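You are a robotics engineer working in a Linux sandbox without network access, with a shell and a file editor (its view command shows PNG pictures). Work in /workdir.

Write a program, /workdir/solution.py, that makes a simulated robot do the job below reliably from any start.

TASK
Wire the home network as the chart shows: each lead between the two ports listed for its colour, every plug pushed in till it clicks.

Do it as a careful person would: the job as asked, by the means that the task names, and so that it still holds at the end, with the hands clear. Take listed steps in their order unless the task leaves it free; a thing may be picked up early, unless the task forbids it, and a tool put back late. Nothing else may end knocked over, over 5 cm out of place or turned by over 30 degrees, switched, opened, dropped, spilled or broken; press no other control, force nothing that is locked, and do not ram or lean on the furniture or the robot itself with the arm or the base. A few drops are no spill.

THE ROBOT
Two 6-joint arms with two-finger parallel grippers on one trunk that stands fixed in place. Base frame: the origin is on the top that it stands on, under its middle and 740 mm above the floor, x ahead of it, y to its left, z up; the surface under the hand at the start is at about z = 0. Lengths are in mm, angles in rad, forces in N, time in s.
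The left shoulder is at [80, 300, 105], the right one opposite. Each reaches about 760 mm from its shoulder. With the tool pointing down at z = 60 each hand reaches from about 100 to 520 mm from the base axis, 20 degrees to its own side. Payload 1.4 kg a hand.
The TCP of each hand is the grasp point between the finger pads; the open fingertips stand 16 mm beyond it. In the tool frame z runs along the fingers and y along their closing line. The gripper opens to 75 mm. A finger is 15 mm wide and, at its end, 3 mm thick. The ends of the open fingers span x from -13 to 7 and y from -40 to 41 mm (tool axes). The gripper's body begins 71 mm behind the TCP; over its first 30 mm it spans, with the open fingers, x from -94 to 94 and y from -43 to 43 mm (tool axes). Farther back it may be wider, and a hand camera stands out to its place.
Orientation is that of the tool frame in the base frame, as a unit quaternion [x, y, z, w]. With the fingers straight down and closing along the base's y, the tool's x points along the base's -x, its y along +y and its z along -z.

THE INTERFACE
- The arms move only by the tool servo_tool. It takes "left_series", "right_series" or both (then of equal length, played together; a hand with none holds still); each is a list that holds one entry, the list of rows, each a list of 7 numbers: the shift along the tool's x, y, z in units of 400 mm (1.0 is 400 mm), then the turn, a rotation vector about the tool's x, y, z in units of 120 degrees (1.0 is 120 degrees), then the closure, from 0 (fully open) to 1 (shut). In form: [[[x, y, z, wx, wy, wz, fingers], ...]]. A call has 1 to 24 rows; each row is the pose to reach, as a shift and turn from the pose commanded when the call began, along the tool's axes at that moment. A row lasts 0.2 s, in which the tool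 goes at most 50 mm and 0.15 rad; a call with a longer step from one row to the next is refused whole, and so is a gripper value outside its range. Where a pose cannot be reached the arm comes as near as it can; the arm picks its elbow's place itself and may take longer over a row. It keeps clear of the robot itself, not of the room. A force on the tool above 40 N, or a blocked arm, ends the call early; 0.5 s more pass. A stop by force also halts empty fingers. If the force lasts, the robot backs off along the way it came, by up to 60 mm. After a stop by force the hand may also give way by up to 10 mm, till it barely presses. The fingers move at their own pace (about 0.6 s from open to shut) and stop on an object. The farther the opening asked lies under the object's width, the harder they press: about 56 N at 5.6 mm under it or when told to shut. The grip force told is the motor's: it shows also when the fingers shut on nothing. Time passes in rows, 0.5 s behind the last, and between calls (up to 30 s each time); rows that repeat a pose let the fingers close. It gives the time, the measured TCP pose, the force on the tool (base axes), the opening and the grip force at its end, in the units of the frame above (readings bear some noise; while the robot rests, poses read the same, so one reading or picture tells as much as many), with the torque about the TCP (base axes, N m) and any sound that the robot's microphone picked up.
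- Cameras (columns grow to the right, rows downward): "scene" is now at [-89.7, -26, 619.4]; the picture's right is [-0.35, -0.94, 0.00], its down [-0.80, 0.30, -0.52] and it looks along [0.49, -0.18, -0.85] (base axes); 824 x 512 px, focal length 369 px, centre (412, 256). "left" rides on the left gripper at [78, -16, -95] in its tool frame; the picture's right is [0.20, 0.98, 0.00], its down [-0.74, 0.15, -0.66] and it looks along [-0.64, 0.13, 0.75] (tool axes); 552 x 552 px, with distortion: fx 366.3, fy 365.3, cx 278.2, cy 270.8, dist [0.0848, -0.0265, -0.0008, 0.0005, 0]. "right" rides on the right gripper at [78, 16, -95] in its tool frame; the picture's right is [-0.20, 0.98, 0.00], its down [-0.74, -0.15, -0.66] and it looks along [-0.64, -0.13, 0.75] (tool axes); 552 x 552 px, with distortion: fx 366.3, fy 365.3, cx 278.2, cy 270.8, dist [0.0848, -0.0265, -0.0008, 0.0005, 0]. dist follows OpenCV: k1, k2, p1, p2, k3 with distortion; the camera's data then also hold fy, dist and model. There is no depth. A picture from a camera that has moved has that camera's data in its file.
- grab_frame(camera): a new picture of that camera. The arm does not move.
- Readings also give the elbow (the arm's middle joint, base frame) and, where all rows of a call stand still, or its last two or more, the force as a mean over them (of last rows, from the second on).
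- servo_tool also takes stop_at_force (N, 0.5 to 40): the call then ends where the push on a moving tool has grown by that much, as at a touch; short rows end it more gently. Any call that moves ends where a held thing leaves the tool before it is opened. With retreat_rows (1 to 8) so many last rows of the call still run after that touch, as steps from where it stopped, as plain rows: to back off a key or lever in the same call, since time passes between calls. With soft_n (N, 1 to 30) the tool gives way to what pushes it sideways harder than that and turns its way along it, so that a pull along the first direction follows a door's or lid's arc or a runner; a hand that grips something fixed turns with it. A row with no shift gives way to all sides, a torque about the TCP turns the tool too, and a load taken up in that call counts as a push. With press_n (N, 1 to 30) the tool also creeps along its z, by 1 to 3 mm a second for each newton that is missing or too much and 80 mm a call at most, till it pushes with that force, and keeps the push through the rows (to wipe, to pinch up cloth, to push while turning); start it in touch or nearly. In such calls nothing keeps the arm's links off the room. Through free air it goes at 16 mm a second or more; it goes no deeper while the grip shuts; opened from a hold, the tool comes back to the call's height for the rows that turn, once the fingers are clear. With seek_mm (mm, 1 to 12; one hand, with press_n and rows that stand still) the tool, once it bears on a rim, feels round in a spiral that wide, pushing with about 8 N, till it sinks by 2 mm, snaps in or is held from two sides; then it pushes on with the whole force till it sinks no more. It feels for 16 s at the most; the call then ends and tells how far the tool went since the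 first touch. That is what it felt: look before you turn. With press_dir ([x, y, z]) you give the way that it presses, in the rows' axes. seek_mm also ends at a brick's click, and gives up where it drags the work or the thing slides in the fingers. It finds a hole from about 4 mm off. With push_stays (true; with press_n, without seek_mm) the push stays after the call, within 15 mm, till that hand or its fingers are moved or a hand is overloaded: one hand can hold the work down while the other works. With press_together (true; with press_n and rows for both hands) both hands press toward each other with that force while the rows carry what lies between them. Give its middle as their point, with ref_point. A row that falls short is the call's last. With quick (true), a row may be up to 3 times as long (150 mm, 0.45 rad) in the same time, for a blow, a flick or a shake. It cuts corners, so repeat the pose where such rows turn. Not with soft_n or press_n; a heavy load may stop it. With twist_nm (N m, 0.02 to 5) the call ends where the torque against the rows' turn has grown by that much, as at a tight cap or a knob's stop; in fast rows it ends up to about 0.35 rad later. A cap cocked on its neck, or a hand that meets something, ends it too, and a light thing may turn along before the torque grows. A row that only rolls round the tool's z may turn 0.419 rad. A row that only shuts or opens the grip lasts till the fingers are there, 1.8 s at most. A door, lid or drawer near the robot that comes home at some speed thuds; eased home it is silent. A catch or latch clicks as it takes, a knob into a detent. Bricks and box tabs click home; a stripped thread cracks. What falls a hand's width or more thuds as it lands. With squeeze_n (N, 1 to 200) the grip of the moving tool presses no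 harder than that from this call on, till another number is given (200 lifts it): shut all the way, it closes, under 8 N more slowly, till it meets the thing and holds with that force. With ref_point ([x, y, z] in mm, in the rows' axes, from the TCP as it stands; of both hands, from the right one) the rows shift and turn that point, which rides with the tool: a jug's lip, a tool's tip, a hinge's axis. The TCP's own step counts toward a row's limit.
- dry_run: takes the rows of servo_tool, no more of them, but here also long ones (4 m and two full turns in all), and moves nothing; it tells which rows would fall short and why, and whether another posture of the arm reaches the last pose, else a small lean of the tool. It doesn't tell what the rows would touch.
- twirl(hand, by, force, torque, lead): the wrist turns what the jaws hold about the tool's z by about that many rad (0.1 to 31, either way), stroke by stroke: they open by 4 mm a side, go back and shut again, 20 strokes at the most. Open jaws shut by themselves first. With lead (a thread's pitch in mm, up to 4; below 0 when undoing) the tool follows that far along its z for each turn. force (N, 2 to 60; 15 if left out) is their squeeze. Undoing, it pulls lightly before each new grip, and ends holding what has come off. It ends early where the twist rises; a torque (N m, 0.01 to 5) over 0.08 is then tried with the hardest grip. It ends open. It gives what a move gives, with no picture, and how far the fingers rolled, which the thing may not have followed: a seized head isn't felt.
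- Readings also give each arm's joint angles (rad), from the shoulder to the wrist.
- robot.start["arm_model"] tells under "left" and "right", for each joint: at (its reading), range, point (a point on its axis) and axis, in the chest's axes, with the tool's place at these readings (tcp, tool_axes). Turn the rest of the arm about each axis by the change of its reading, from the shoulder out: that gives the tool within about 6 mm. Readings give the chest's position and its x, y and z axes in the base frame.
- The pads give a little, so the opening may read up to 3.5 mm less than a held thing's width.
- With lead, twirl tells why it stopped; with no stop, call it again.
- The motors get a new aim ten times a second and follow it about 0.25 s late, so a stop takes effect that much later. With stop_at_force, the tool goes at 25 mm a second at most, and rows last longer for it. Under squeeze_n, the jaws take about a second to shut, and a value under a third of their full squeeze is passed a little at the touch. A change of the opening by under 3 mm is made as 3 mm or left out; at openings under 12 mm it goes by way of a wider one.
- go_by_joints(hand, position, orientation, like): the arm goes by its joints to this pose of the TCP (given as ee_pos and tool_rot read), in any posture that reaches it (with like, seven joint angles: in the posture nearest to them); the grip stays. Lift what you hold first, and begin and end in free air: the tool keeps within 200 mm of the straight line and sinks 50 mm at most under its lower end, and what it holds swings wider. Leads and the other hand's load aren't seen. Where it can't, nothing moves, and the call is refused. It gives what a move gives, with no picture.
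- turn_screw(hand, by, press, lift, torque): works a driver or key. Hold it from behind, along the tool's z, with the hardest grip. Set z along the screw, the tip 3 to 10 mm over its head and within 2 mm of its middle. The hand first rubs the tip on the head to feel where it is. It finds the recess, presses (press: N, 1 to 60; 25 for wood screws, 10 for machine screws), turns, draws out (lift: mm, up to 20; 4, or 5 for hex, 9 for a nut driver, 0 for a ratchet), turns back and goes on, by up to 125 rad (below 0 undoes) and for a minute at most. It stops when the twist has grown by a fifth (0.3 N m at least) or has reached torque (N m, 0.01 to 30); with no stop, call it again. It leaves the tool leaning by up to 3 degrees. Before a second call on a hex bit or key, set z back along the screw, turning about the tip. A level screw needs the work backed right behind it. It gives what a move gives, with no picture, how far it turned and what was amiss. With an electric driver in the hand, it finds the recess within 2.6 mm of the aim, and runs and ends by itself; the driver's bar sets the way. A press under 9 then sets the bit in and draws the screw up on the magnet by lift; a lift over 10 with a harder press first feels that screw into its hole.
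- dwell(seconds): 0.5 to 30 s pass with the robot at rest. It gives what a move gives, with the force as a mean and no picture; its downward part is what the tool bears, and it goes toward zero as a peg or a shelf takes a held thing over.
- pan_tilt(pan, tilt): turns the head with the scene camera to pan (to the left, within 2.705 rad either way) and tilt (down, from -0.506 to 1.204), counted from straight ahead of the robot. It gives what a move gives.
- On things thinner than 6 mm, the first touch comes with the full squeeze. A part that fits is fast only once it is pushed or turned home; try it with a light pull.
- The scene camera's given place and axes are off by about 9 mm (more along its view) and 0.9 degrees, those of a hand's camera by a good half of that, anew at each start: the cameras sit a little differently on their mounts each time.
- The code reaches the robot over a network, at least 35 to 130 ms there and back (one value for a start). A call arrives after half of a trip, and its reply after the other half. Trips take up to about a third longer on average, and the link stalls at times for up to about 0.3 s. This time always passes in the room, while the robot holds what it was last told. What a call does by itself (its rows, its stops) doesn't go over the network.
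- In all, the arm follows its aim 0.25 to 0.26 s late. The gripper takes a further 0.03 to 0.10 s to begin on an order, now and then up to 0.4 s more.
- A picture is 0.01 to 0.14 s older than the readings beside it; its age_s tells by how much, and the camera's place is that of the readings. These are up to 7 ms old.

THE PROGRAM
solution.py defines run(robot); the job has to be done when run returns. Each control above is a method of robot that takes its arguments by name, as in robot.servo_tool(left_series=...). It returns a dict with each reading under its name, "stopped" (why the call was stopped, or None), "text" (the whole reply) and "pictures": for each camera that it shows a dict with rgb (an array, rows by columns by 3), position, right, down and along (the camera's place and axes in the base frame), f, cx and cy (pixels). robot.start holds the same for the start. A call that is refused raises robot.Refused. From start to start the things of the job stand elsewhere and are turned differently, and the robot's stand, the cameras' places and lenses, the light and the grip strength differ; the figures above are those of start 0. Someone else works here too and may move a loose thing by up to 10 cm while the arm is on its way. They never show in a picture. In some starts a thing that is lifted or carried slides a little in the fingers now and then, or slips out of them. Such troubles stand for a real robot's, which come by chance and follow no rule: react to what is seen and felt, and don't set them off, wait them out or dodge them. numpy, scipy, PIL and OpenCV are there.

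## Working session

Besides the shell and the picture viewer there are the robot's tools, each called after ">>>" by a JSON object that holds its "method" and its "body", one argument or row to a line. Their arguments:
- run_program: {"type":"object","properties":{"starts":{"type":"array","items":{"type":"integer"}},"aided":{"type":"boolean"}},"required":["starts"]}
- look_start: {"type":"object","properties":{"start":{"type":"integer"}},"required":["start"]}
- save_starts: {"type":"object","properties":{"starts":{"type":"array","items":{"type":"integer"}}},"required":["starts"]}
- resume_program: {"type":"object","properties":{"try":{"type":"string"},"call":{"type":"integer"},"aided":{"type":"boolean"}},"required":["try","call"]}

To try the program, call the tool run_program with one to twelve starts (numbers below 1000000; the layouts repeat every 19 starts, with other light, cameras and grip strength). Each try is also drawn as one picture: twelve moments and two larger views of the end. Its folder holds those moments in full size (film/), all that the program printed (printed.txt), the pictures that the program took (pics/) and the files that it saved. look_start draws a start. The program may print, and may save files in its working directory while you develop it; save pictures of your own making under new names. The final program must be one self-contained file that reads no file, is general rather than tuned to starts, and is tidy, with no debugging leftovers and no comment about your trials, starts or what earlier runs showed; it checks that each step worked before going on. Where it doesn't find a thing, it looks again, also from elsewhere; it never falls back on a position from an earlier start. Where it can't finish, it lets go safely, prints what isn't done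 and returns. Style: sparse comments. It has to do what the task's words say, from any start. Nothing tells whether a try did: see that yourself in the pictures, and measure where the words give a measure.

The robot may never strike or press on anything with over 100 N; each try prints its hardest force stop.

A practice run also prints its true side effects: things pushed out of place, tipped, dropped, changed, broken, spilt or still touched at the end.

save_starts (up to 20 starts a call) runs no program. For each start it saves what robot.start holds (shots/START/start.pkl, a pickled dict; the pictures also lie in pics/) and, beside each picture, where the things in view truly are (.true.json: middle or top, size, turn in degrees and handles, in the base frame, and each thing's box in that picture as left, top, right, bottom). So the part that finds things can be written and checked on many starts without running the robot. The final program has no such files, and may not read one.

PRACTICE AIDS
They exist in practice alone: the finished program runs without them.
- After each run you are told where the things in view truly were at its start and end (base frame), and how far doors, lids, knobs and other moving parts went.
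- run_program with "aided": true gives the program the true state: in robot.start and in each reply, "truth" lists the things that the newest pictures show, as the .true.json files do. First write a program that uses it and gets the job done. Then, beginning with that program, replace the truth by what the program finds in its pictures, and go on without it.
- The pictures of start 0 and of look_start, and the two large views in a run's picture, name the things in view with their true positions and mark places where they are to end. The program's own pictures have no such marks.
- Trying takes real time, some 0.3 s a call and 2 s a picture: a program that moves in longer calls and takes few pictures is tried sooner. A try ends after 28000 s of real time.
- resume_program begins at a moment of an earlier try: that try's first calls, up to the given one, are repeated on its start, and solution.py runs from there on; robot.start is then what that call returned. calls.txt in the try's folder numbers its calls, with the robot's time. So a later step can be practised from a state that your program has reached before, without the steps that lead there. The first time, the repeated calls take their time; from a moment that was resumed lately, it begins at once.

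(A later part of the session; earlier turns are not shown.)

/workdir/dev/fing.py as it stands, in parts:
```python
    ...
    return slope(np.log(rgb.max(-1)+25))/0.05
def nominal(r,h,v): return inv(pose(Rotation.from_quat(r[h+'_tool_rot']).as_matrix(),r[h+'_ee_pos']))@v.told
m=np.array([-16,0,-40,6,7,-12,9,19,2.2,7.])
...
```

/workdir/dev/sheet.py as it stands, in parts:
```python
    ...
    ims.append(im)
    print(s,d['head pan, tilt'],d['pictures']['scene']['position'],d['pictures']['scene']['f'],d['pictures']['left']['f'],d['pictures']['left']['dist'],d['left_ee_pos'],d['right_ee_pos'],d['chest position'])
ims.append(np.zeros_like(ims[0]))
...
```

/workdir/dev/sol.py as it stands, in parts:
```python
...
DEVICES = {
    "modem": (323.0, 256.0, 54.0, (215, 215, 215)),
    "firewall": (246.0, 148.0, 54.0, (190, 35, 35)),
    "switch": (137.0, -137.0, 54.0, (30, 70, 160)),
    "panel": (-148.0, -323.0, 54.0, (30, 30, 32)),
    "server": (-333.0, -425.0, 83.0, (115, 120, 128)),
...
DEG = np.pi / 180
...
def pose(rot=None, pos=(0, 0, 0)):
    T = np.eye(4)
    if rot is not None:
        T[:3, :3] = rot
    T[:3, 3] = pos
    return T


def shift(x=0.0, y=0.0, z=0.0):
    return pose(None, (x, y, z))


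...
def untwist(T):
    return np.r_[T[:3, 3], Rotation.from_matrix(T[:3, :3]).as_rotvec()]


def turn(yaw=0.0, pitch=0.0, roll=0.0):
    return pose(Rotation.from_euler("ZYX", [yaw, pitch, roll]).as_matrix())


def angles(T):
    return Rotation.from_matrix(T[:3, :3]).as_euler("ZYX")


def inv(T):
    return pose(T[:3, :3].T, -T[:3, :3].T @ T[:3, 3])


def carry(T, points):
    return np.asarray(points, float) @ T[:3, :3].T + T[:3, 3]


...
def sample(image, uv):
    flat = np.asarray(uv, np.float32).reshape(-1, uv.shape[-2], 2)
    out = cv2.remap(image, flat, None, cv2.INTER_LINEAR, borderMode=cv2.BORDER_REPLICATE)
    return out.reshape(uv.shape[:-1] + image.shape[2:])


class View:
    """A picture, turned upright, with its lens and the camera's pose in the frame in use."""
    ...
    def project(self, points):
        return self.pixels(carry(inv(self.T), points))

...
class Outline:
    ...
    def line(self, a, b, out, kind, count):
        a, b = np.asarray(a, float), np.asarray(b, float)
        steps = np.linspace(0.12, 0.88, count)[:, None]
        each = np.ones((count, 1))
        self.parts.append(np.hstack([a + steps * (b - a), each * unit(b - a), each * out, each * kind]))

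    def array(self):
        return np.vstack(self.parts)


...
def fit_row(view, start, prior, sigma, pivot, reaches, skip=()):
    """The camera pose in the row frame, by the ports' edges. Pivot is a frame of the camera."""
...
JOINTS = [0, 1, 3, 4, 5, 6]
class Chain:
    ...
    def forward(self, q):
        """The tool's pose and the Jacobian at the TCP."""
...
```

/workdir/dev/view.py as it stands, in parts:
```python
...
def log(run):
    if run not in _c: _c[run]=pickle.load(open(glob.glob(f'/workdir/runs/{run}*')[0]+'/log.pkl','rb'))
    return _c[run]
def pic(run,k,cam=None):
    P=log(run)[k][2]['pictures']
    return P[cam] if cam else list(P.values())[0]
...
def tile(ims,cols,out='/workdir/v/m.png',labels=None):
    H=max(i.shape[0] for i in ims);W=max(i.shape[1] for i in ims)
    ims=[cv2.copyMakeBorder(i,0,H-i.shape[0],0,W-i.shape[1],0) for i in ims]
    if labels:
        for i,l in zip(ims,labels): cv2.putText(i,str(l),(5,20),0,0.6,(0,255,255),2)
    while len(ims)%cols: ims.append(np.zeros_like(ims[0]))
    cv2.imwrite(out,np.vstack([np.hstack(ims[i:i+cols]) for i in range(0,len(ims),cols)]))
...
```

View /workdir/start0/pics/000_scene.png

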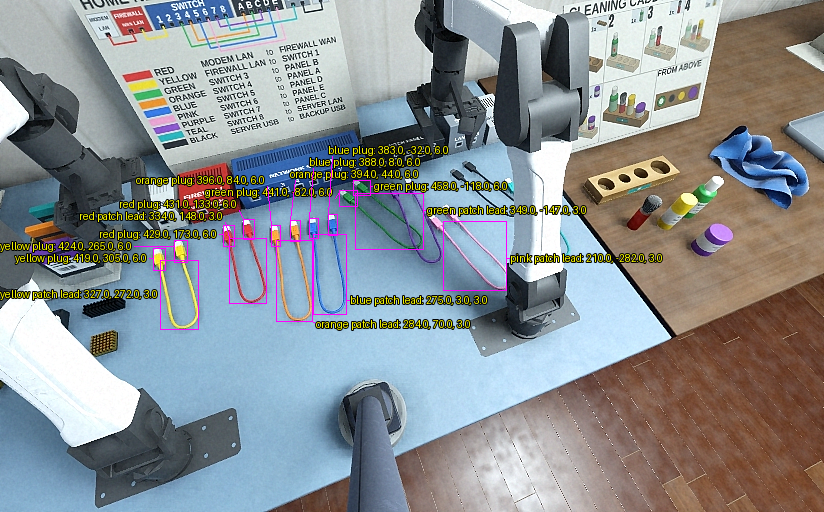

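```bash
cd /workdir; cat dev/ba2.py dev/an3.py dev/an4.py; ls shots/0 shots/0/pics; python3 -c "
import json
d=json.load(open('shots/0/pics/000_scene.true.json'))
print(json.dumps(d)[:3000])"
```

```text
from view import *
from cam import *
from scipy.ndimage import gaussian_filter1d
np.set_printoptions(precision=2,suppress=True,linewidth=200)
ks,X,m=pickle.load(open('ba.pkl','rb'))
def cam(k):
    c=Cam(pic('004',k));x=X[ks.index(k)];c.R=Rot.from_rotvec(x[:3]).as_matrix()@c.R;c.p=c.p+x[3:];c.f=c.rgb.astype(np.float32);return c
def box(lo,hi,eye,r=0,skipx=None):
    P=[];T=[];N=[]
    lo=np.array(lo,float)+r;hi=np.array(hi,float)-r
    for a in range(3):
        b,c=(a+1)%3,(a+2)%3
        for sb in(-1,1):
            for sc in(-1,1):
                p=np.zeros(3);p[b]=hi[b] if sb>0 else lo[b];p[c]=hi[c] if sc>0 else lo[c]
                if ((eye-p)[b]*sb>0)==((eye-p)[c]*sc>0):continue
                t=np.eye(3)[a];n=np.cross(t,eye-p);n/=np.linalg.norm(n)
                if n[b]*sb+n[c]*sc<0:n=-n
                for s in np.linspace(.15,.85,7):
                    q=p.copy();q[a]=lo[a]+s*(hi[a]-lo[a]);P.append(q+n*r);T.append(t);N.append(n)
    return np.array(P),np.array(T),np.array(N)
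def hidden(P,eye,lo,hi):
    d=eye-P;a=(np.array(lo)-P)/d;b=(np.array(hi)-P)/d
    return np.maximum(np.minimum(a,b).max(1),0)<np.maximum(a,b).min(1)
def plug(d,eye):
    ln,wn,hn,lb,wb,hb,r=d
    lo,hi=[-ln-lb,-wb/2,-hb/2],[-ln,wb/2,hb/2]
    a=box([-ln,-wn/2,-hn/2],[0,wn/2,hn/2],eye);b=box(lo,hi,eye,r)
    ok=np.r_[~hidden(a[0],eye,np.array(lo)-.5,np.array(hi)+.5),~hidden(b[0],eye,[-60,-4.5,-4.5],[-ln-lb-.5,4.5,4.5])&~((b[0][:,0]>-ln-1.5)&(abs(b[0][:,1])<3)&(b[0][:,2]>0))]
    return [np.vstack([x,y]) for x,y in zip(a,b)]+[ok]
def meas(c,P,T,N,rng):
    uv=c.project(P); t=c.project(P+T*.1)-uv; n=np.c_[t[:,1],-t[:,0]]; n/=np.linalg.norm(n,axis=1)[:,None]
    s=np.arange(-rng,rng+.01,.25); Q=(uv[:,None]+n[:,None]*s[:,None]).astype(np.float32)
    pr=cv2.remap(c.f,Q[...,0],Q[...,1],1)
    d=np.linalg.norm(gaussian_filter1d(pr,2.5,axis=1,order=1,mode='nearest'),axis=2)*4
    k=d.argmax(1); ok=(k>0)&(k<len(s)-1)&(d.max(1)>12)&(uv>4).all(1)&(uv<547).all(1)
    kk=np.clip(k,1,len(s)-2);i=np.arange(len(k));a,b,e=d[i,kk-1],d[i,kk],d[i,kk+1]
    return uv+n*(s[kk]+.125*(a-e)/(a-2*b+e-1e-9))[:,None],n,ok
import sys
if sys.argv[1]=='rj':
    tips=np.array([[441,300.5,7],[445.5,262,7],[450,171,3],[452,132.5,3],[418,83.7,-3],[416,45.5,-3],[410,8.5,-8],[405,-29.5,-8],[459,-63,25],[475,-98,25]],float)
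    true=np.array([[419,305,7],[424,265,7],[429,173,3],[431,133,3],[396,84,-3],[394,44,-3],[388,8,-8],[383,-32,-8],[441,-82,25],[458,-118,25]],float)
    d=np.array([11.5,11.2,7.7,22.5,13.4,11.5,1.]);use=[2,4,6,8,10,12,14,16,18,20,22,24,26,28];z0=5.8
else:
    tips=np.array([[437,-311,19],[450,-346.5,19]],float);d=np.array([10,11.5,4.3,20,14.5,8,1.]);use=[34,36,38,40,42];z0=4
C=[cam(k) for k in use]
def TP(v):return Rot.from_euler('z',v[2],degrees=True).as_matrix(),np.array([v[0],v[1],v[3]])
tips=np.c_[tips,np.full(len(tips),z0)]
for it,rng in enumerate([5,4,3,3,2,2,2]):
    M=[]
    for i,v in enumerate(tips):
        R,p=TP(v)
        for c in C:
            eye=R.T@(c.p-p);uv=c.project(p)
            if not(40<uv[0]<510 and 350<uv[1]<520 and np.linalg.norm(eye)<230):continue
            P,T,N,ok=plug(d,eye);q,n,o=meas(c,P@R.T+p,T@R.T,N@R.T,rng);ok&=o&(P[:,2]>-d[5]/2+1.3)|o&ok&(it<0)
            M.append((i,c,eye,q[ok],n[ok],ok))
    def res(v):
        dd=v[:7];tt=v[7:].reshape(-1,4);r=[]
        for i,c,eye,q,n,ok in M:
            R,p=TP(tt[i]);P=plug(dd,eye)[0]
            r.append(((c.project(P[ok]@R.T+p)-q)*n).sum(1)/.3 if len(P)==len(ok) else 0*q[:,0])
        r.append((tt[:,3]-dd[5]/2)*3);r.append([(dd[6]-1)*5])
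        return np.concatenate(r)
    v=np.r_[d,tips.ravel()];r0=res(v);J=np.array([(res(v+1e-5*e)-r0)/1e-5 for e in np.eye(len(v))]).T
    dv=np.zeros(len(v))
    for q in range(10):
        w=1/(1+((r0+J@dv)/(3 if it<3 else 1.5))**2);w[-len(tips)-1:]=1
        dv=-np.linalg.solve(J.T@(J*w[:,None])+1*np.eye(len(v)),J.T@(w*r0))
    v+=dv;d=v[:7];tips=v[7:].reshape(-1,4);print(len(M),np.median(abs(r0))*.3,d)
print(tips)
if sys.argv[1]=='rj':
    tt=true[:,:2]+24.5*np.c_[np.cos(np.radians(true[:,2])),np.sin(np.radians(true[:,2]))]
    a=tips[:,0]+1j*tips[:,1];b=tt[:,0]+1j*tt[:,1];A=np.c_[a,np.ones(len(a))];s=np.linalg.lstsq(A,b,rcond=None)[0]
    print('scale',abs(s[0]),np.degrees(np.angle(s[0])),s[0]*(487-2j)+s[1],A@s-b,d*abs(s[0]))
ims=[]
for i,c,eye,q,n,ok in M[::max(1,len(M)//8)][:8]:
    R,p=TP(tips[i]);uv=c.project(plug(d,eye)[0]@R.T+p);x,y=(uv.mean(0)-50).astype(int);x=max(x,0)
    im=crop(c.rgb[:,:,::-1],x,y,100,100,4)
    for u in uv: cv2.circle(im,tuple(np.round((u-[x,y]+.5)*4-.5).astype(int)),1,(255,0,255),-1)
    ims.append(im)
tile(ims,4,out=f'/workdir/v/{sys.argv[1]}.png')
from sol import *
from view import log,pic,tile
from scipy.optimize import least_squares
import pickle,time
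np.set_printoptions(precision=2,suppress=True,linewidth=200)
ROW=pose(None,(490.8,-6.1,0))
D={}
for run in ['004','005','006']:
    L=log(run);r={}
    for k,(n,kw,rep) in enumerate(L):
        r.update(rep)
        if n!='grab_frame' or kw['camera']=='scene':continue
        h=kw['camera'];v=View(pic(run,k));g=inv(ROW)@v.told
        t=time.time()
        T=search_row(v,[g@twist([0,0,dz,0,0,0])@inv(g)@pose(None,g[:3,3])@turn(yw*DEG,0,0)@pose(g[:3,:3]) for yw in(-3,0,3) for dz in(0,6)],(30,20))
        T,info,e,good=fit_row(v,T,g,[15,15,15,.06,.06,.06],np.eye(4),[5,4,3,2,2,1.5])
        q=np.array(r[h+'_joint angles'])[JOINTS]
        D.setdefault(h,[]).append((run,k,q,v.told,T,info,good.sum(),len(good),np.array(r[h+'_ft_force'])))
pickle.dump(D,open('an3.pkl','wb'))
print(time.time()-t)
from sol import *
from view import log
from scipy.optimize import least_squares
import pickle
np.set_printoptions(precision=1,suppress=True,linewidth=200)
ROW=pose(None,(490.8,-6.1,0))
D=pickle.load(open('an3.pkl','rb'));st=log('004')[0][2]
for h in D:
    ch=Chain(st['arm_model'][h],np.array(st['chest position']))
    M=inv(ch.forward(D[h][0][2])[0])@D[h][0][3]
    def pred(x,d):
        T0=ch.forward(d[2])[0]
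        return inv(ROW)@twist(x[:6])@ch.forward(d[2]+x[6:12])[0]@inv(T0)@d[3]@twist(x[12:18])
    def res(x):
        r=[untwist(inv(pred(x,d))@d[4])/[1,1,1,.005,.005,.005] for d in D[h] if d[0]=='004']
        return np.r_[np.concatenate(r),x/np.r_[[3]*3,[.005]*3,[.04]*6,[4]*3,[.008]*3]]
    x=least_squares(res,np.zeros(18),loss='soft_l1').x
    print(h,'base',x[:3],x[3:6]/DEG,'joints',x[6:12]/DEG,'mount',x[12:15],x[15:]/DEG)
    for d in D[h]:
        P=pred(x,d);tip=inv(M)@[0,0,16,1]
        if d[0]=='005' and d[1]%4>1 and d[1]<85:continue
        print(d[0],d[1],d[6],d[7],'tip err',(d[4]@tip-P@tip)[:3],'rot',untwist(d[4]@inv(P))[3:]/DEG,'F',d[8])
shots/0:
pics
start.pkl

shots/0/pics:
000_left.json
000_left.png
000_left.true.json
000_right.json
000_right.png
000_right.true.json
000_scene.json
000_scene.png
000_scene.true.json
{"time_s": 0.0, "things": [{"name": "red patch lead", "centre": [334.0, 148.0, 3.0], "corners": [[273.0, 159.0, 2.0], [273.0, 130.0, 2.0], [408.0, 132.0, 6.0], [406.0, 172.0, 6.0]], "top_z": 6.0, "box": [229, 238, 266, 303]}, {"name": "red plug", "centre": [429.0, 173.0, 6.0], "size": [14.0, 12.0, 49.0], "yaw": -87.0, "tilt": 90, "foot_top_z": [0.0, 12.0], "box": [223, 225, 234, 246]}, {"name": "red plug", "centre": [431.0, 133.0, 6.0], "size": [14.0, 12.0, 49.0], "yaw": -87.0, "tilt": 90, "foot_top_z": [0.0, 12.0], "box": [243, 219, 254, 239]}, {"name": "yellow patch lead", "centre": [327.0, 272.0, 3.0], "corners": [[265.0, 279.0, 2.0], [267.0, 249.0, 2.0], [402.0, 262.0, 6.0], [397.0, 302.0, 6.0]], "top_z": 6.0, "box": [160, 260, 198, 329]}, {"name": "yellow plug", "centre": [419.0, 305.0, 6.0], "size": [14.0, 12.0, 49.0], "yaw": -83.0, "tilt": 90, "foot_top_z": [0.0, 12.0], "box": [153, 248, 165, 270]}, {"name": "yellow plug", "centre": [424.0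, 265.0, 6.0], "size": [14.0, 12.0, 49.0], "yaw": -83.0, "tilt": 90, "foot_top_z": [0.0, 12.0], "box": [174, 240, 187, 262]}, {"name": "green patch lead", "centre": [349.0, -147.0, 3.0], "corners": [[274.0, -166.0, 2.0], [286.0, -192.0, 2.0], [437.0, -128.0, 6.0], [421.0, -91.0, 6.0]], "top_z": 6.0, "box": [355, 193, 423, 249]}, {"name": "green plug", "centre": [441.0, -82.0, 6.0], "size": [14.0, 12.0, 49.0], "yaw": -65.0, "tilt": 90, "foot_top_z": [0.0, 12.0], "box": [339, 190, 357, 206]}, {"name": "green plug", "centre": [458.0, -118.0, 6.0], "size": [14.0, 12.0, 49.0], "yaw": -65.0, "tilt": 90, "foot_top_z": [0.0, 12.0], "box": [353, 180, 370, 195]}, {"name": "orange patch lead", "centre": [284.0, 70.0, 3.0], "corners": [[206.0, 59.0, 2.0], [371.0, 45.0, 6.0], [374.0, 85.0, 6.0], [210.0, 88.0, 2.0]], "top_z": 6.0, "box": [276, 240, 312, 321]}, {"name": "orange plug", "centre": [396.0, 84.0, 6.0], "size": [14.0, 12.0, 49.0], "yaw": -93.0, "tilt": 90, "foot_top_z": [0.0, 12.0], "box": [271, 225, 280, 246]}, {"name": "orange plug", "centre": [394.0, 44.0, 6.0], "size": [14.0, 12.0, 49.0], "yaw": -93.0, "tilt": 90, "foot_top_z": [0.0, 12.0], "box": [290, 220, 300, 241]}, {"name": "blue patch lead", "centre": [275.0, 3.0, 3.0], "corners": [[198.0, 0.0, 2.0], [360.0, -29.0, 6.0], [366.0, 11.0, 6.0], [203.0, 28.0, 2.0]], "top_z": 6.0, "box": [313, 234, 346, 314]}, {"name": "blue plug", "centre": [388.0, 8.0, 6.0], "size": [14.0, 12.0, 49.0], "yaw": -98.0, "tilt": 90, "foot_top_z": [0.0, 12.0], "box": [309, 218, 318, 238]}, {"name": "blue plug", "centre": [383.0, -32.0, 6.0], "size": [14.0, 12.0, 49.0], "yaw": -98.0, "tilt": 90, "foot_top_z": [0.0, 12.0], "box": [328, 214, 337, 235]}, {"name": "pink patch lead", "centre": [210.0, -282.0, 3.0], "corners": [[133.0, -287.0, 2.0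], [140.0, -314.0, 2.0], [300.0, -279.0, 6.0], [290.0, -240.0, 6.0]], "top_z": 6.0, "box": [443, 221, 506, 290]}]}
```

```bash
cd /workdir/dev; python3 -c "
from view import *
for r in ['003','004','005','006','007']:
    L=log(r); print(r,len(L),[k for k in range(len(L)) if L[k][2].get('pictures')])
"; python3 view.py 004 4 0.8 1-60
```

```text
003 15 [0, 2]
004 63 [0, 2, 4, 6, 8, 10, 12, 14, 16, 18, 20, 22, 24, 26, 28, 30, 32, 34, 36, 38, 40, 42, 44, 46, 48, 50, 52, 54, 56, 58, 60, 62]
005 103 [0, 3, 5, 7, 9, 11, 13, 15, 17, 19, 21, 23, 26, 28, 30, 32, 34, 36, 38, 40, 42, 44, 46, 48, 50, 52, 54, 56, 59, 61, 63, 65, 67, 69, 71, 73, 75, 77, 79, 81, 87, 92, 97, 102]
006 26 [0, 3, 6, 10, 14, 18, 22, 23, 25]
007 34 [0, 4, 6, 8, 10, 12, 17, 19, 21, 23, 25, 29, 31, 33]
```

```bash
cd /workdir/dev; python3 view.py 004 4 0.75 2 8 14 20 26 28 34 38 42 48 54 60
```

```text
(no output)
```

View /workdir/v/m.png

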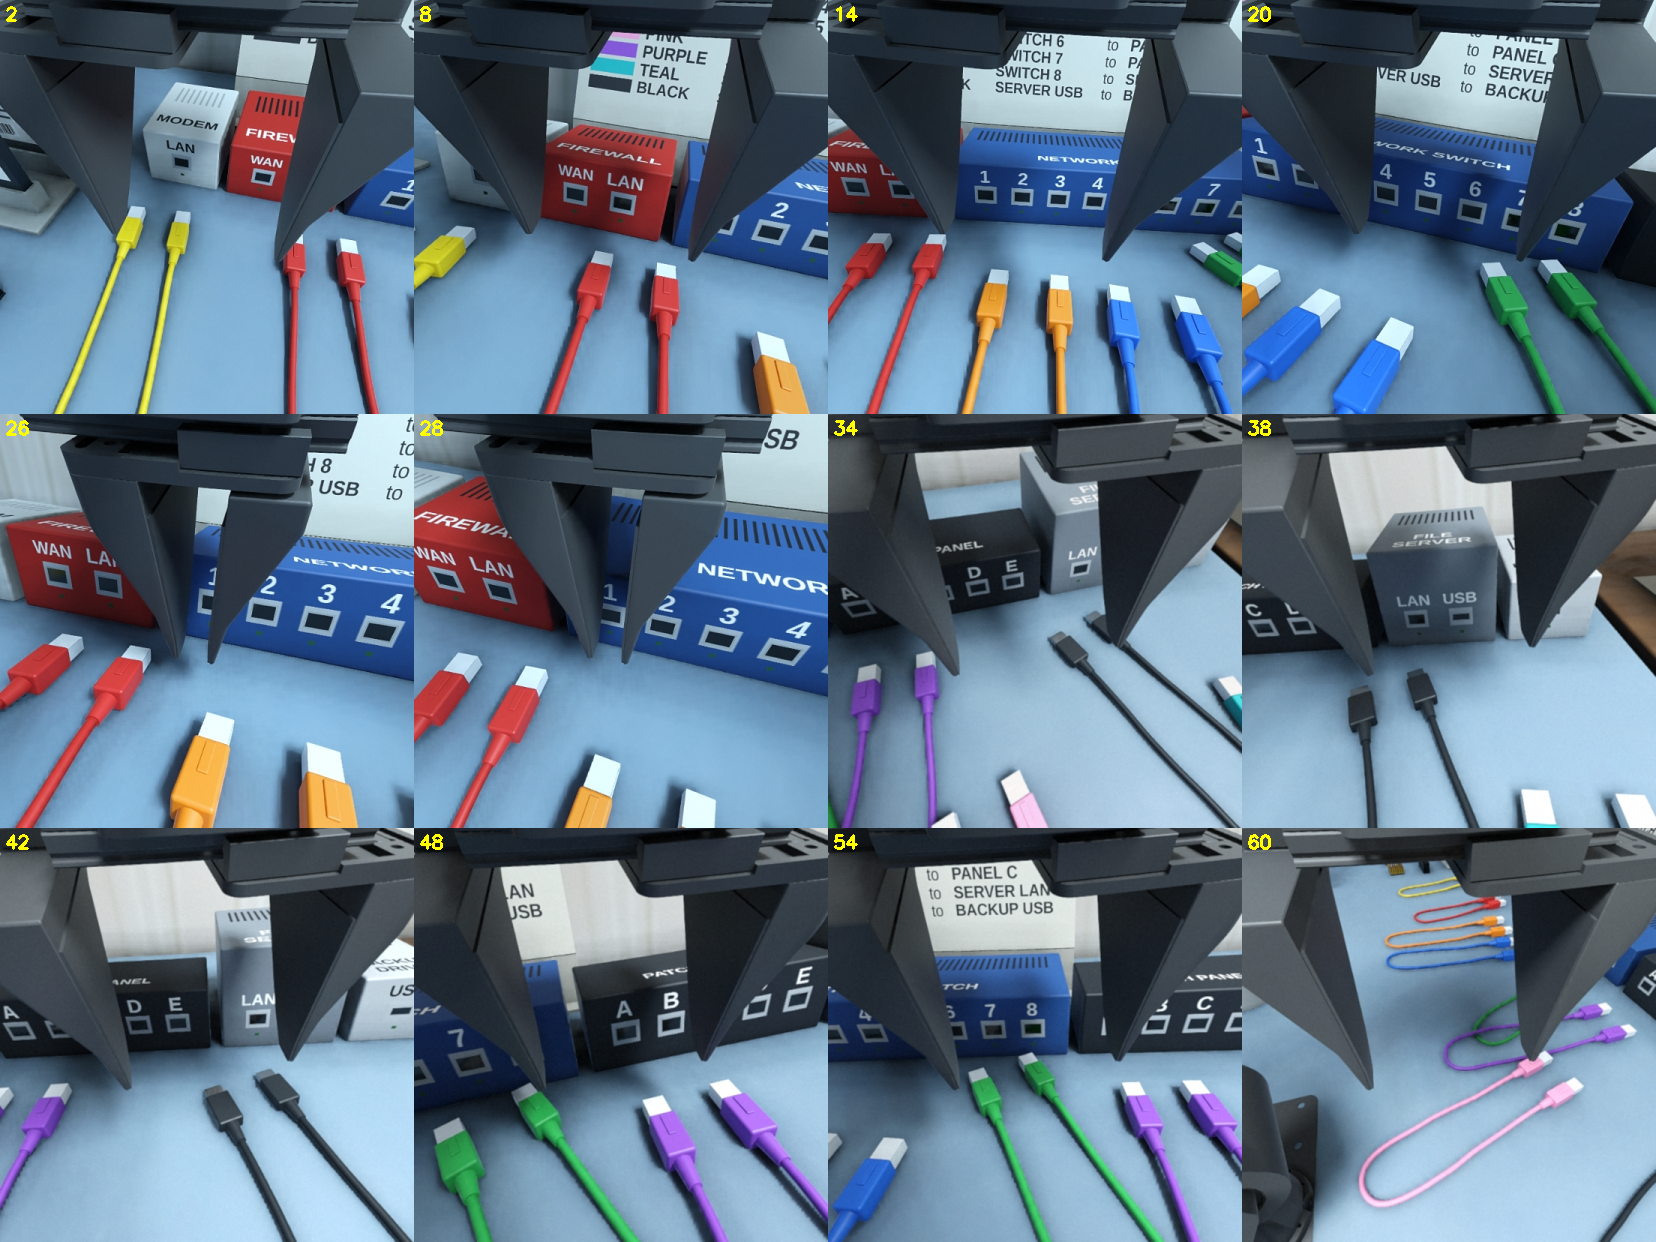

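```bash
cd /workdir/dev; cat > an5.py <<'E'
from sol import *
from view import log,pic,tile
import pickle
np.set_printoptions(precision=2,suppress=True,linewidth=200)
D=pickle.load(open('an3.pkl','rb'));st=log('004')[0][2]
print(st['arm_model']['left']); print(st['pictures']['left']['position'],st['pictures']['left']['right'], st['left_ee_pos'], st['left_tool_rot'],st['left_joint angles'])
for h in D:
    ch=Chain(st['arm_model'][h],np.array(st['chest position']))
    L=log('004');E=[]
    for n,kw,r in L:
        if h+'_ee_pos' in r:
            T=pose(Rotation.from_quat(r[h+'_tool_rot']).as_matrix(),r[h+'_ee_pos'])
            E.append(untwist(inv(T)@ch.forward(np.array(r[h+'_joint angles'])[JOINTS])[0])*[1,1,1,1e3,1e3,1e3])
    print(h,np.mean(E,0),np.std(E,0))
ims=[]
for h,k,yc in [('left',2,270),('left',8,200),('left',14,130),('left',20,-80),('right',54,-140),('right',42,-340),('right',38,-420),('right',40,-430)]:
    d=[d for d in D[h] if d[0]=='004' and d[1]==k][0]
    v=View(pic('004',k));v.T=d[4];print(k,d[6],d[7])
    z,y=np.meshgrid(np.arange(95,-10,-.25),np.arange(yc+100,yc-100,-.25),indexing='ij')
    im=sample(v.rgb,v.project(np.dstack([0*y,y,z])))[:,:,::-1].astype(np.uint8).copy()
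    for yy in range(yc-100,yc+100,10):
        u=int((yc+100-yy)*4);cv2.line(im,(u,385),(u,400),(0,255,255),1)
        if yy%20==0:cv2.putText(im,str(yy),(u-18,415),0,.4,(0,255,255),1)
    for zz in range(0,95,10):cv2.line(im,(0,(95-zz)*4),(15,(95-zz)*4),(0,255,255),1)
    for l,r,hh,c in DEVICES.values():
        cv2.rectangle(im,(int((yc+100-l)*4),int((95-hh)*4)),(int((yc+100-r)*4),380),(255,0,255),1)
    ims.append(im)
tile(ims,2)
E
python3 an5.py
```

```text
{'at': [0.01082, 0.43878, 0.0, 1.33238, 1.38265, 1.55648, 0.01292], 'range': [[-2.58309, 3.01942], [-1.53589, 2.05949], [0.0, 0.0], [0.03491, 3.05433], [-1.53589, 1.53589], [0.03491, 3.10669], [-2.05949, 2.05949]], 'point': [[60.0, 300.0, -40.9], [80.0, 299.8, 0.0], [80.0, 299.8, 0.0], [192.1, 298.5, 239.0], [444.2, 295.8, 249.1], [482.8, 295.4, 174.6], [442.8, 295.4, 139.8]], 'axis': [[0.0, 0.0, -1.0], [0.0108, 0.9999, 0.0], [0.0, 0.0, 0.0], [0.0108, 0.9999, 0.0], [0.0108, 0.9999, 0.0], [0.9999, -0.0108, -0.0121], [0.0122, 0.0143, 0.9998]], 'slides': [False, False, False, False, False, False, False], 'tcp': [397.2, 293.4, 9.4], 'tool_axes': [[-0.9999, -0.0021, 0.0122], [-0.0023, 0.9999, -0.0142], [-0.0122, -0.0143, -0.9998]]}
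[319.  278.2 210.6] [-0.2   0.98 -0.01] [397.4, 293.4, 114.5] [-0.001, 1.0, -0.007, -0.006] [0.01, 0.438, 0.0, 1.332, 1.382, 1.557, 0.012]
left [-0.07  0.02 -0.2   0.55 -0.67 -0.68] [0.28 0.17 0.2  0.91 1.32 0.87]
right [ 0.04 -0.19 -0.08  0.09  1.08  0.07] [0.21 0.23 0.14 0.62 0.95 0.83]
2 87 123
8 149 182
14 280 337
20 226 288
54 210 322
42 168 266
38 74 234
40 172 224
```

View /workdir/v/m.png

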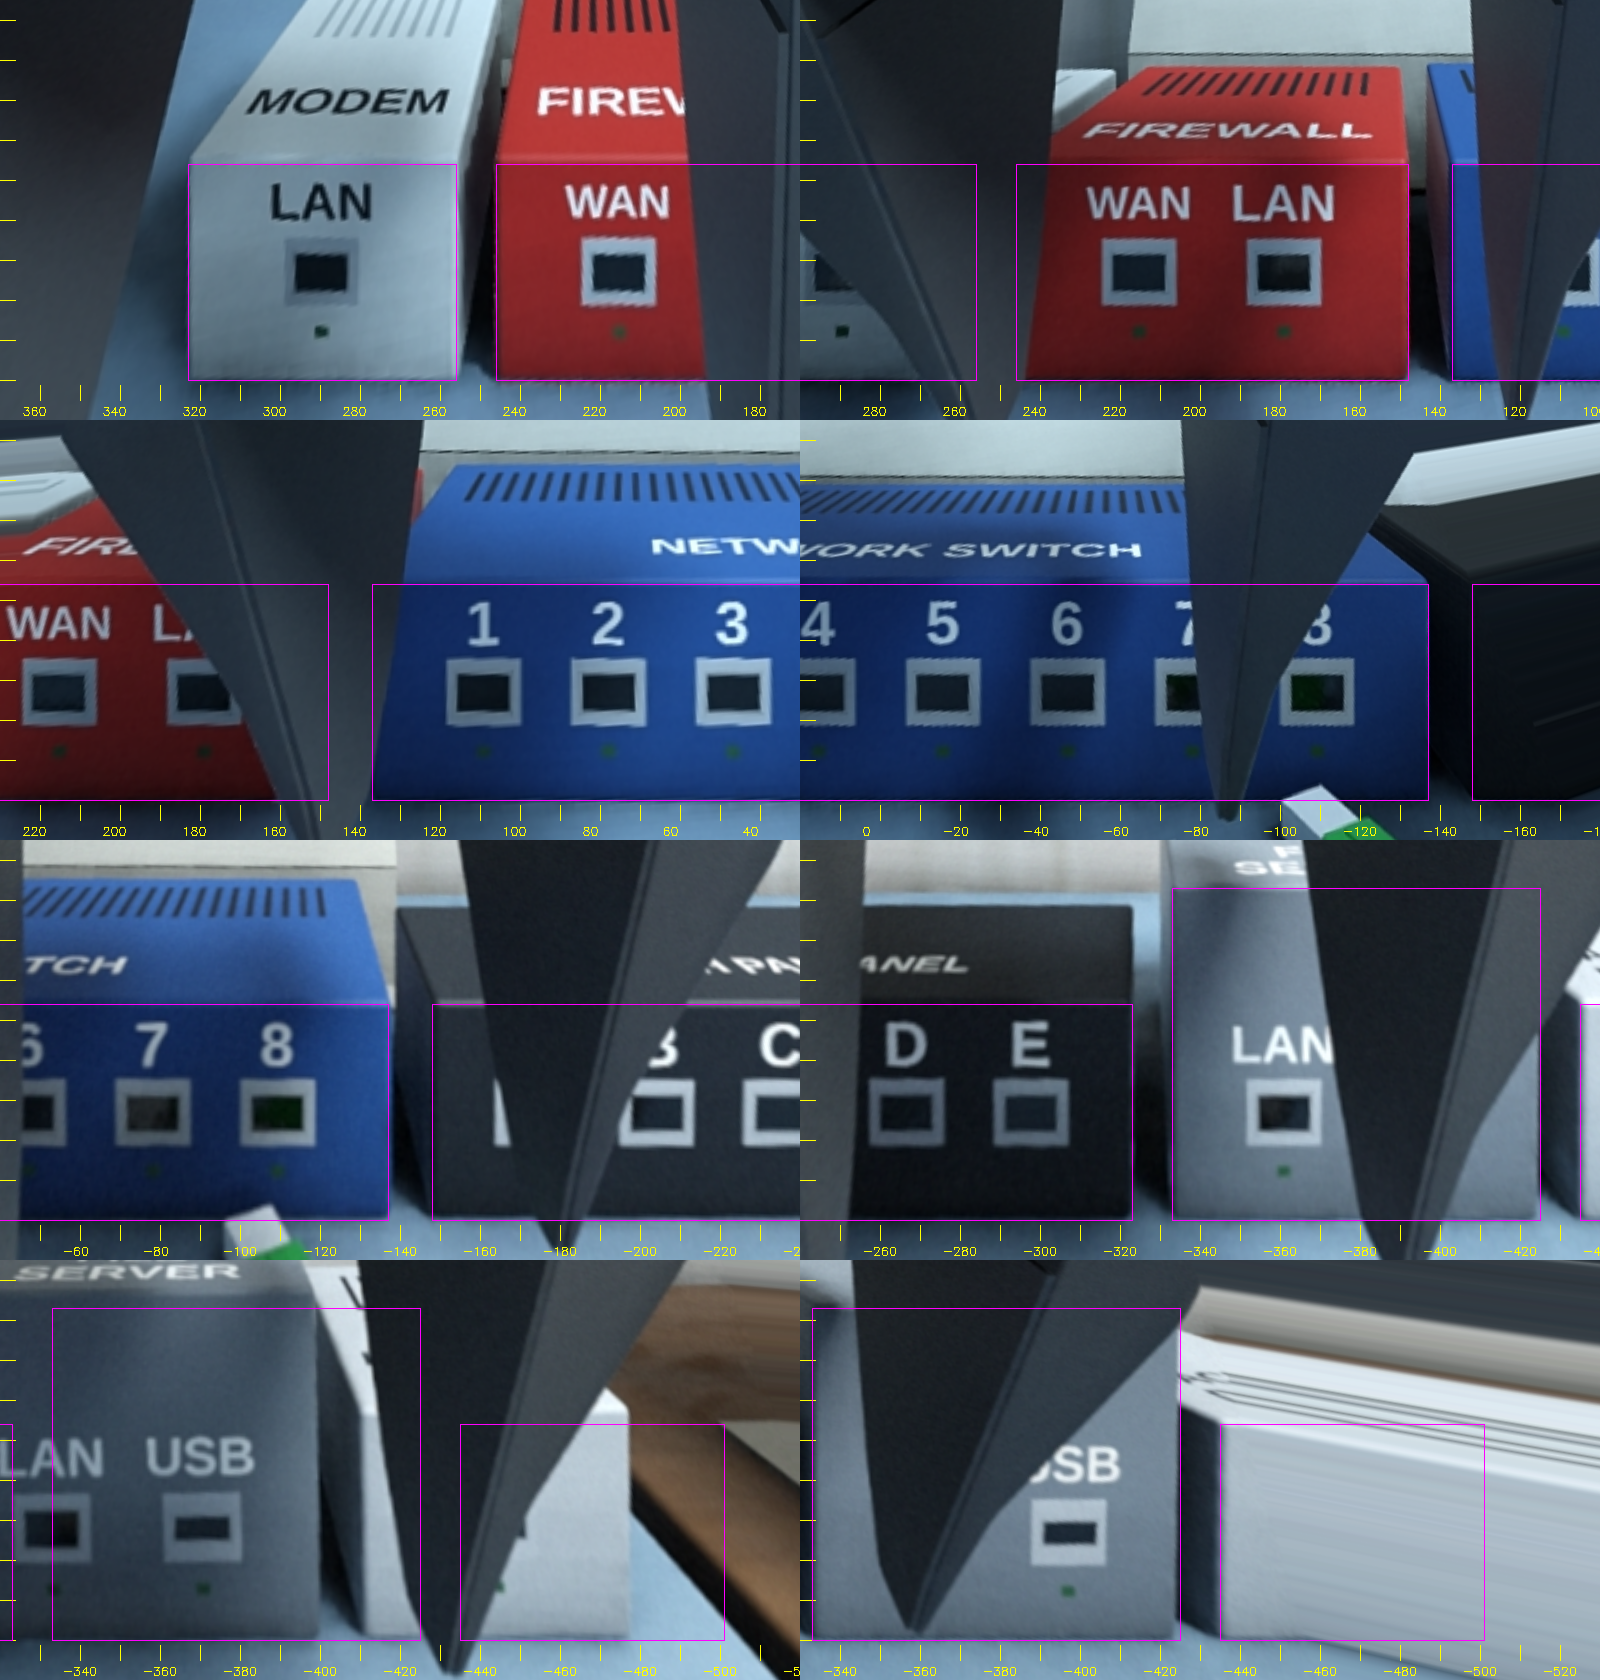

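```bash
cd /workdir/dev; cat > an6.py <<'E'
from sol import *
from view import log,pic,tile
import pickle,time
np.set_printoptions(precision=2,suppress=True,linewidth=200)
def box_points(name,depth=70):
    l,r,h,c=DEVICES[name]
    y=np.linspace(r+3,l-3,int((l-r)/12))
    return np.array([(x,yy,z) for yy in y for x,z in [(0,4),(0,14),(0,50),(4,h),(15,h),(depth-4,h)]])
def find_row(v):
    share=v.rgb/(v.rgb.sum(-1,keepdims=True)+30)
    red=np.clip((share[...,0]-.42)/.1,0,1);blue=np.clip((share[...,2]-.44)/.06,0,1)
    def ring(name):
        l,r,h,c=DEVICES[name]
        y=np.linspace(r+3,l-3,int((l-r)/12))
        return np.array([(x,yy,z) for yy in y for x,z in [(-4,0),(-10,0),(78,h),(85,h)]]+[(x,yy,h) for x in(5,20,35,50,65) for yy in(l+5,r-5)])
    best=np.array([455,0,0.])
    for steps in [(np.arange(-100,101,10),np.arange(-140,141,10),np.arange(-15,16,3)*DEG),(np.arange(-10,11,2),np.arange(-10,11,2),np.arange(-3,3.1,.5)*DEG)]:
        top=(-1e9,)
        for a in best[2]+steps[2]:
            xy=np.array([(best[0]+x,best[1]+y,0) for x in steps[0] for y in steps[1]])
            s=0
            for name,m in(('switch',blue),('firewall',red)):
                for P,sg in((box_points(name),1),(ring(name),-1)):
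                    s=s+sg*sample(m,v.project(carry(turn(a),P)+xy[:,None])).sum(1)
            if s.max()>top[0]:top=(s.max(),*xy[s.argmax()][:2],a)
        best=np.array(top[1:])
    return shift(best[0],best[1])@turn(best[2]),top[0]
ims=[];R={}
for s in range(19):
    d=pickle.load(open(f'../shots/{s}/start.pkl','rb'));v=View(d['pictures']['scene'])
    t=time.time();ROW,sc=find_row(v);g=inv(ROW)@v.told
    T,info,e,good=fit_row(v,g,g,[8,8,8,.01,.01,.01],inv(g),[2,2,1.5])
    print(s,ROW[:2,3],angles(ROW)[0]/DEG,sc,good.sum(),len(good),untwist(T@inv(g))*[1,1,1,57,57,57],time.time()-t)
    v.T=g;R[s]=ROW
    x,y=np.meshgrid(np.arange(100,-60,-1.),np.arange(400,-560,-1.),indexing='ij')
    im=sample(v.rgb,v.project(np.dstack([x,y,0*y+55])))[:,:,::-1].astype(np.uint8).copy()
    for l,r,hh,c in DEVICES.values():
        cv2.rectangle(im,(int(400-l),30),(int(400-r),100),(255,0,255),1)
    ims.append(im)
tile(ims,2,labels=list(range(19)));pickle.dump(R,open('rows.pkl','wb'))
E
python3 an6.py
```

```text
0 [535.  -8.] 0.5 96.434814 184 648 [ 1.79 -3.28 -1.29 -0.   -0.25  0.34] 0.16902995109558105
1 [445.  42.] -1.0 102.89683 143 648 [-3.27 -0.54  1.88  0.21  0.03  1.16] 0.17298674583435059
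2 [435. 100.] -1.0 98.152176 438 648 [ 2.72 -2.35 -2.11  1.21  0.16  0.97] 0.16954469680786133
3 [531.  34.] -4.0 111.75982 174 648 [ 1.75  2.96 -0.85 -0.95  0.08 -0.6 ] 0.17037320137023926
4 [437. 140.] -2.0000000000000004 73.2224 188 648 [-2.93  0.71  2.22 -1.16 -0.01 -0.48] 0.17257070541381836
5 [469.  46.] -2.5000000000000004 87.218735 168 648 [-6.74 -1.59  5.67  0.37 -0.13  0.63] 0.16751480102539062
6 [485. 138.] -2.5000000000000004 79.429016 165 648 [ 2.4   0.09 -3.51 -0.24  0.07  0.79] 0.17046380043029785
7 [463.  44.] -3.5 108.48574 156 648 [-3.79 -0.81  7.    1.03  0.02  0.32] 0.15751051902770996
8 [547. 114.] -5.000000000000001 78.979996 139 648 [-7.17 -3.24  5.01 -0.37 -0.05  0.13] 0.13510704040527344
9 [485.  34.] 0.5 112.23998 185 648 [-0.3   1.93 -0.03  0.15  0.01 -0.42] 0.15055227279663086
10 [445.  40.] -0.5 86.042534 418 648 [ 2.22 -3.32 -2.2   1.99  0.34  1.47] 0.16899466514587402
11 [533.  98.] 0.0 74.84439 131 648 [-1.08 -1.6   2.54 -0.1  -0.23 -0.47] 0.1871964931488037
12 [529.  76.] 0.0 96.49524 148 648 [ 2.23  1.24 -2.53 -0.02 -0.05  0.91] 0.17275381088256836
13 [493.  50.] 0.5 98.1266 133 648 [-6.53  1.95  8.65  0.06 -0.17 -0.62] 0.18319940567016602
14 [527.  58.] 1.0 90.13046 145 648 [ 2.16  1.54  0.21  0.05 -0.3  -0.25] 0.18503522872924805
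15 [527.  10.] 0.0 88.93802 151 648 [-4.95  0.98  5.22 -0.18 -0.29 -0.44] 0.19138431549072266
16 [529.  56.] -2.0000000000000004 96.46933 122 648 [ 8.2   3.33 -7.75  1.16 -0.36  0.19] 0.19073867797851562
17 [475.  34.] -1.5 79.05633 188 648 [-4.67  3.22  6.05  0.15  0.38  0.04] 0.19035029411315918
18 [539.  98.] 0.0 75.367195 162 648 [-0.34  1.64  0.9  -0.18 -0.24 -0.38] 0.18670272827148438
```

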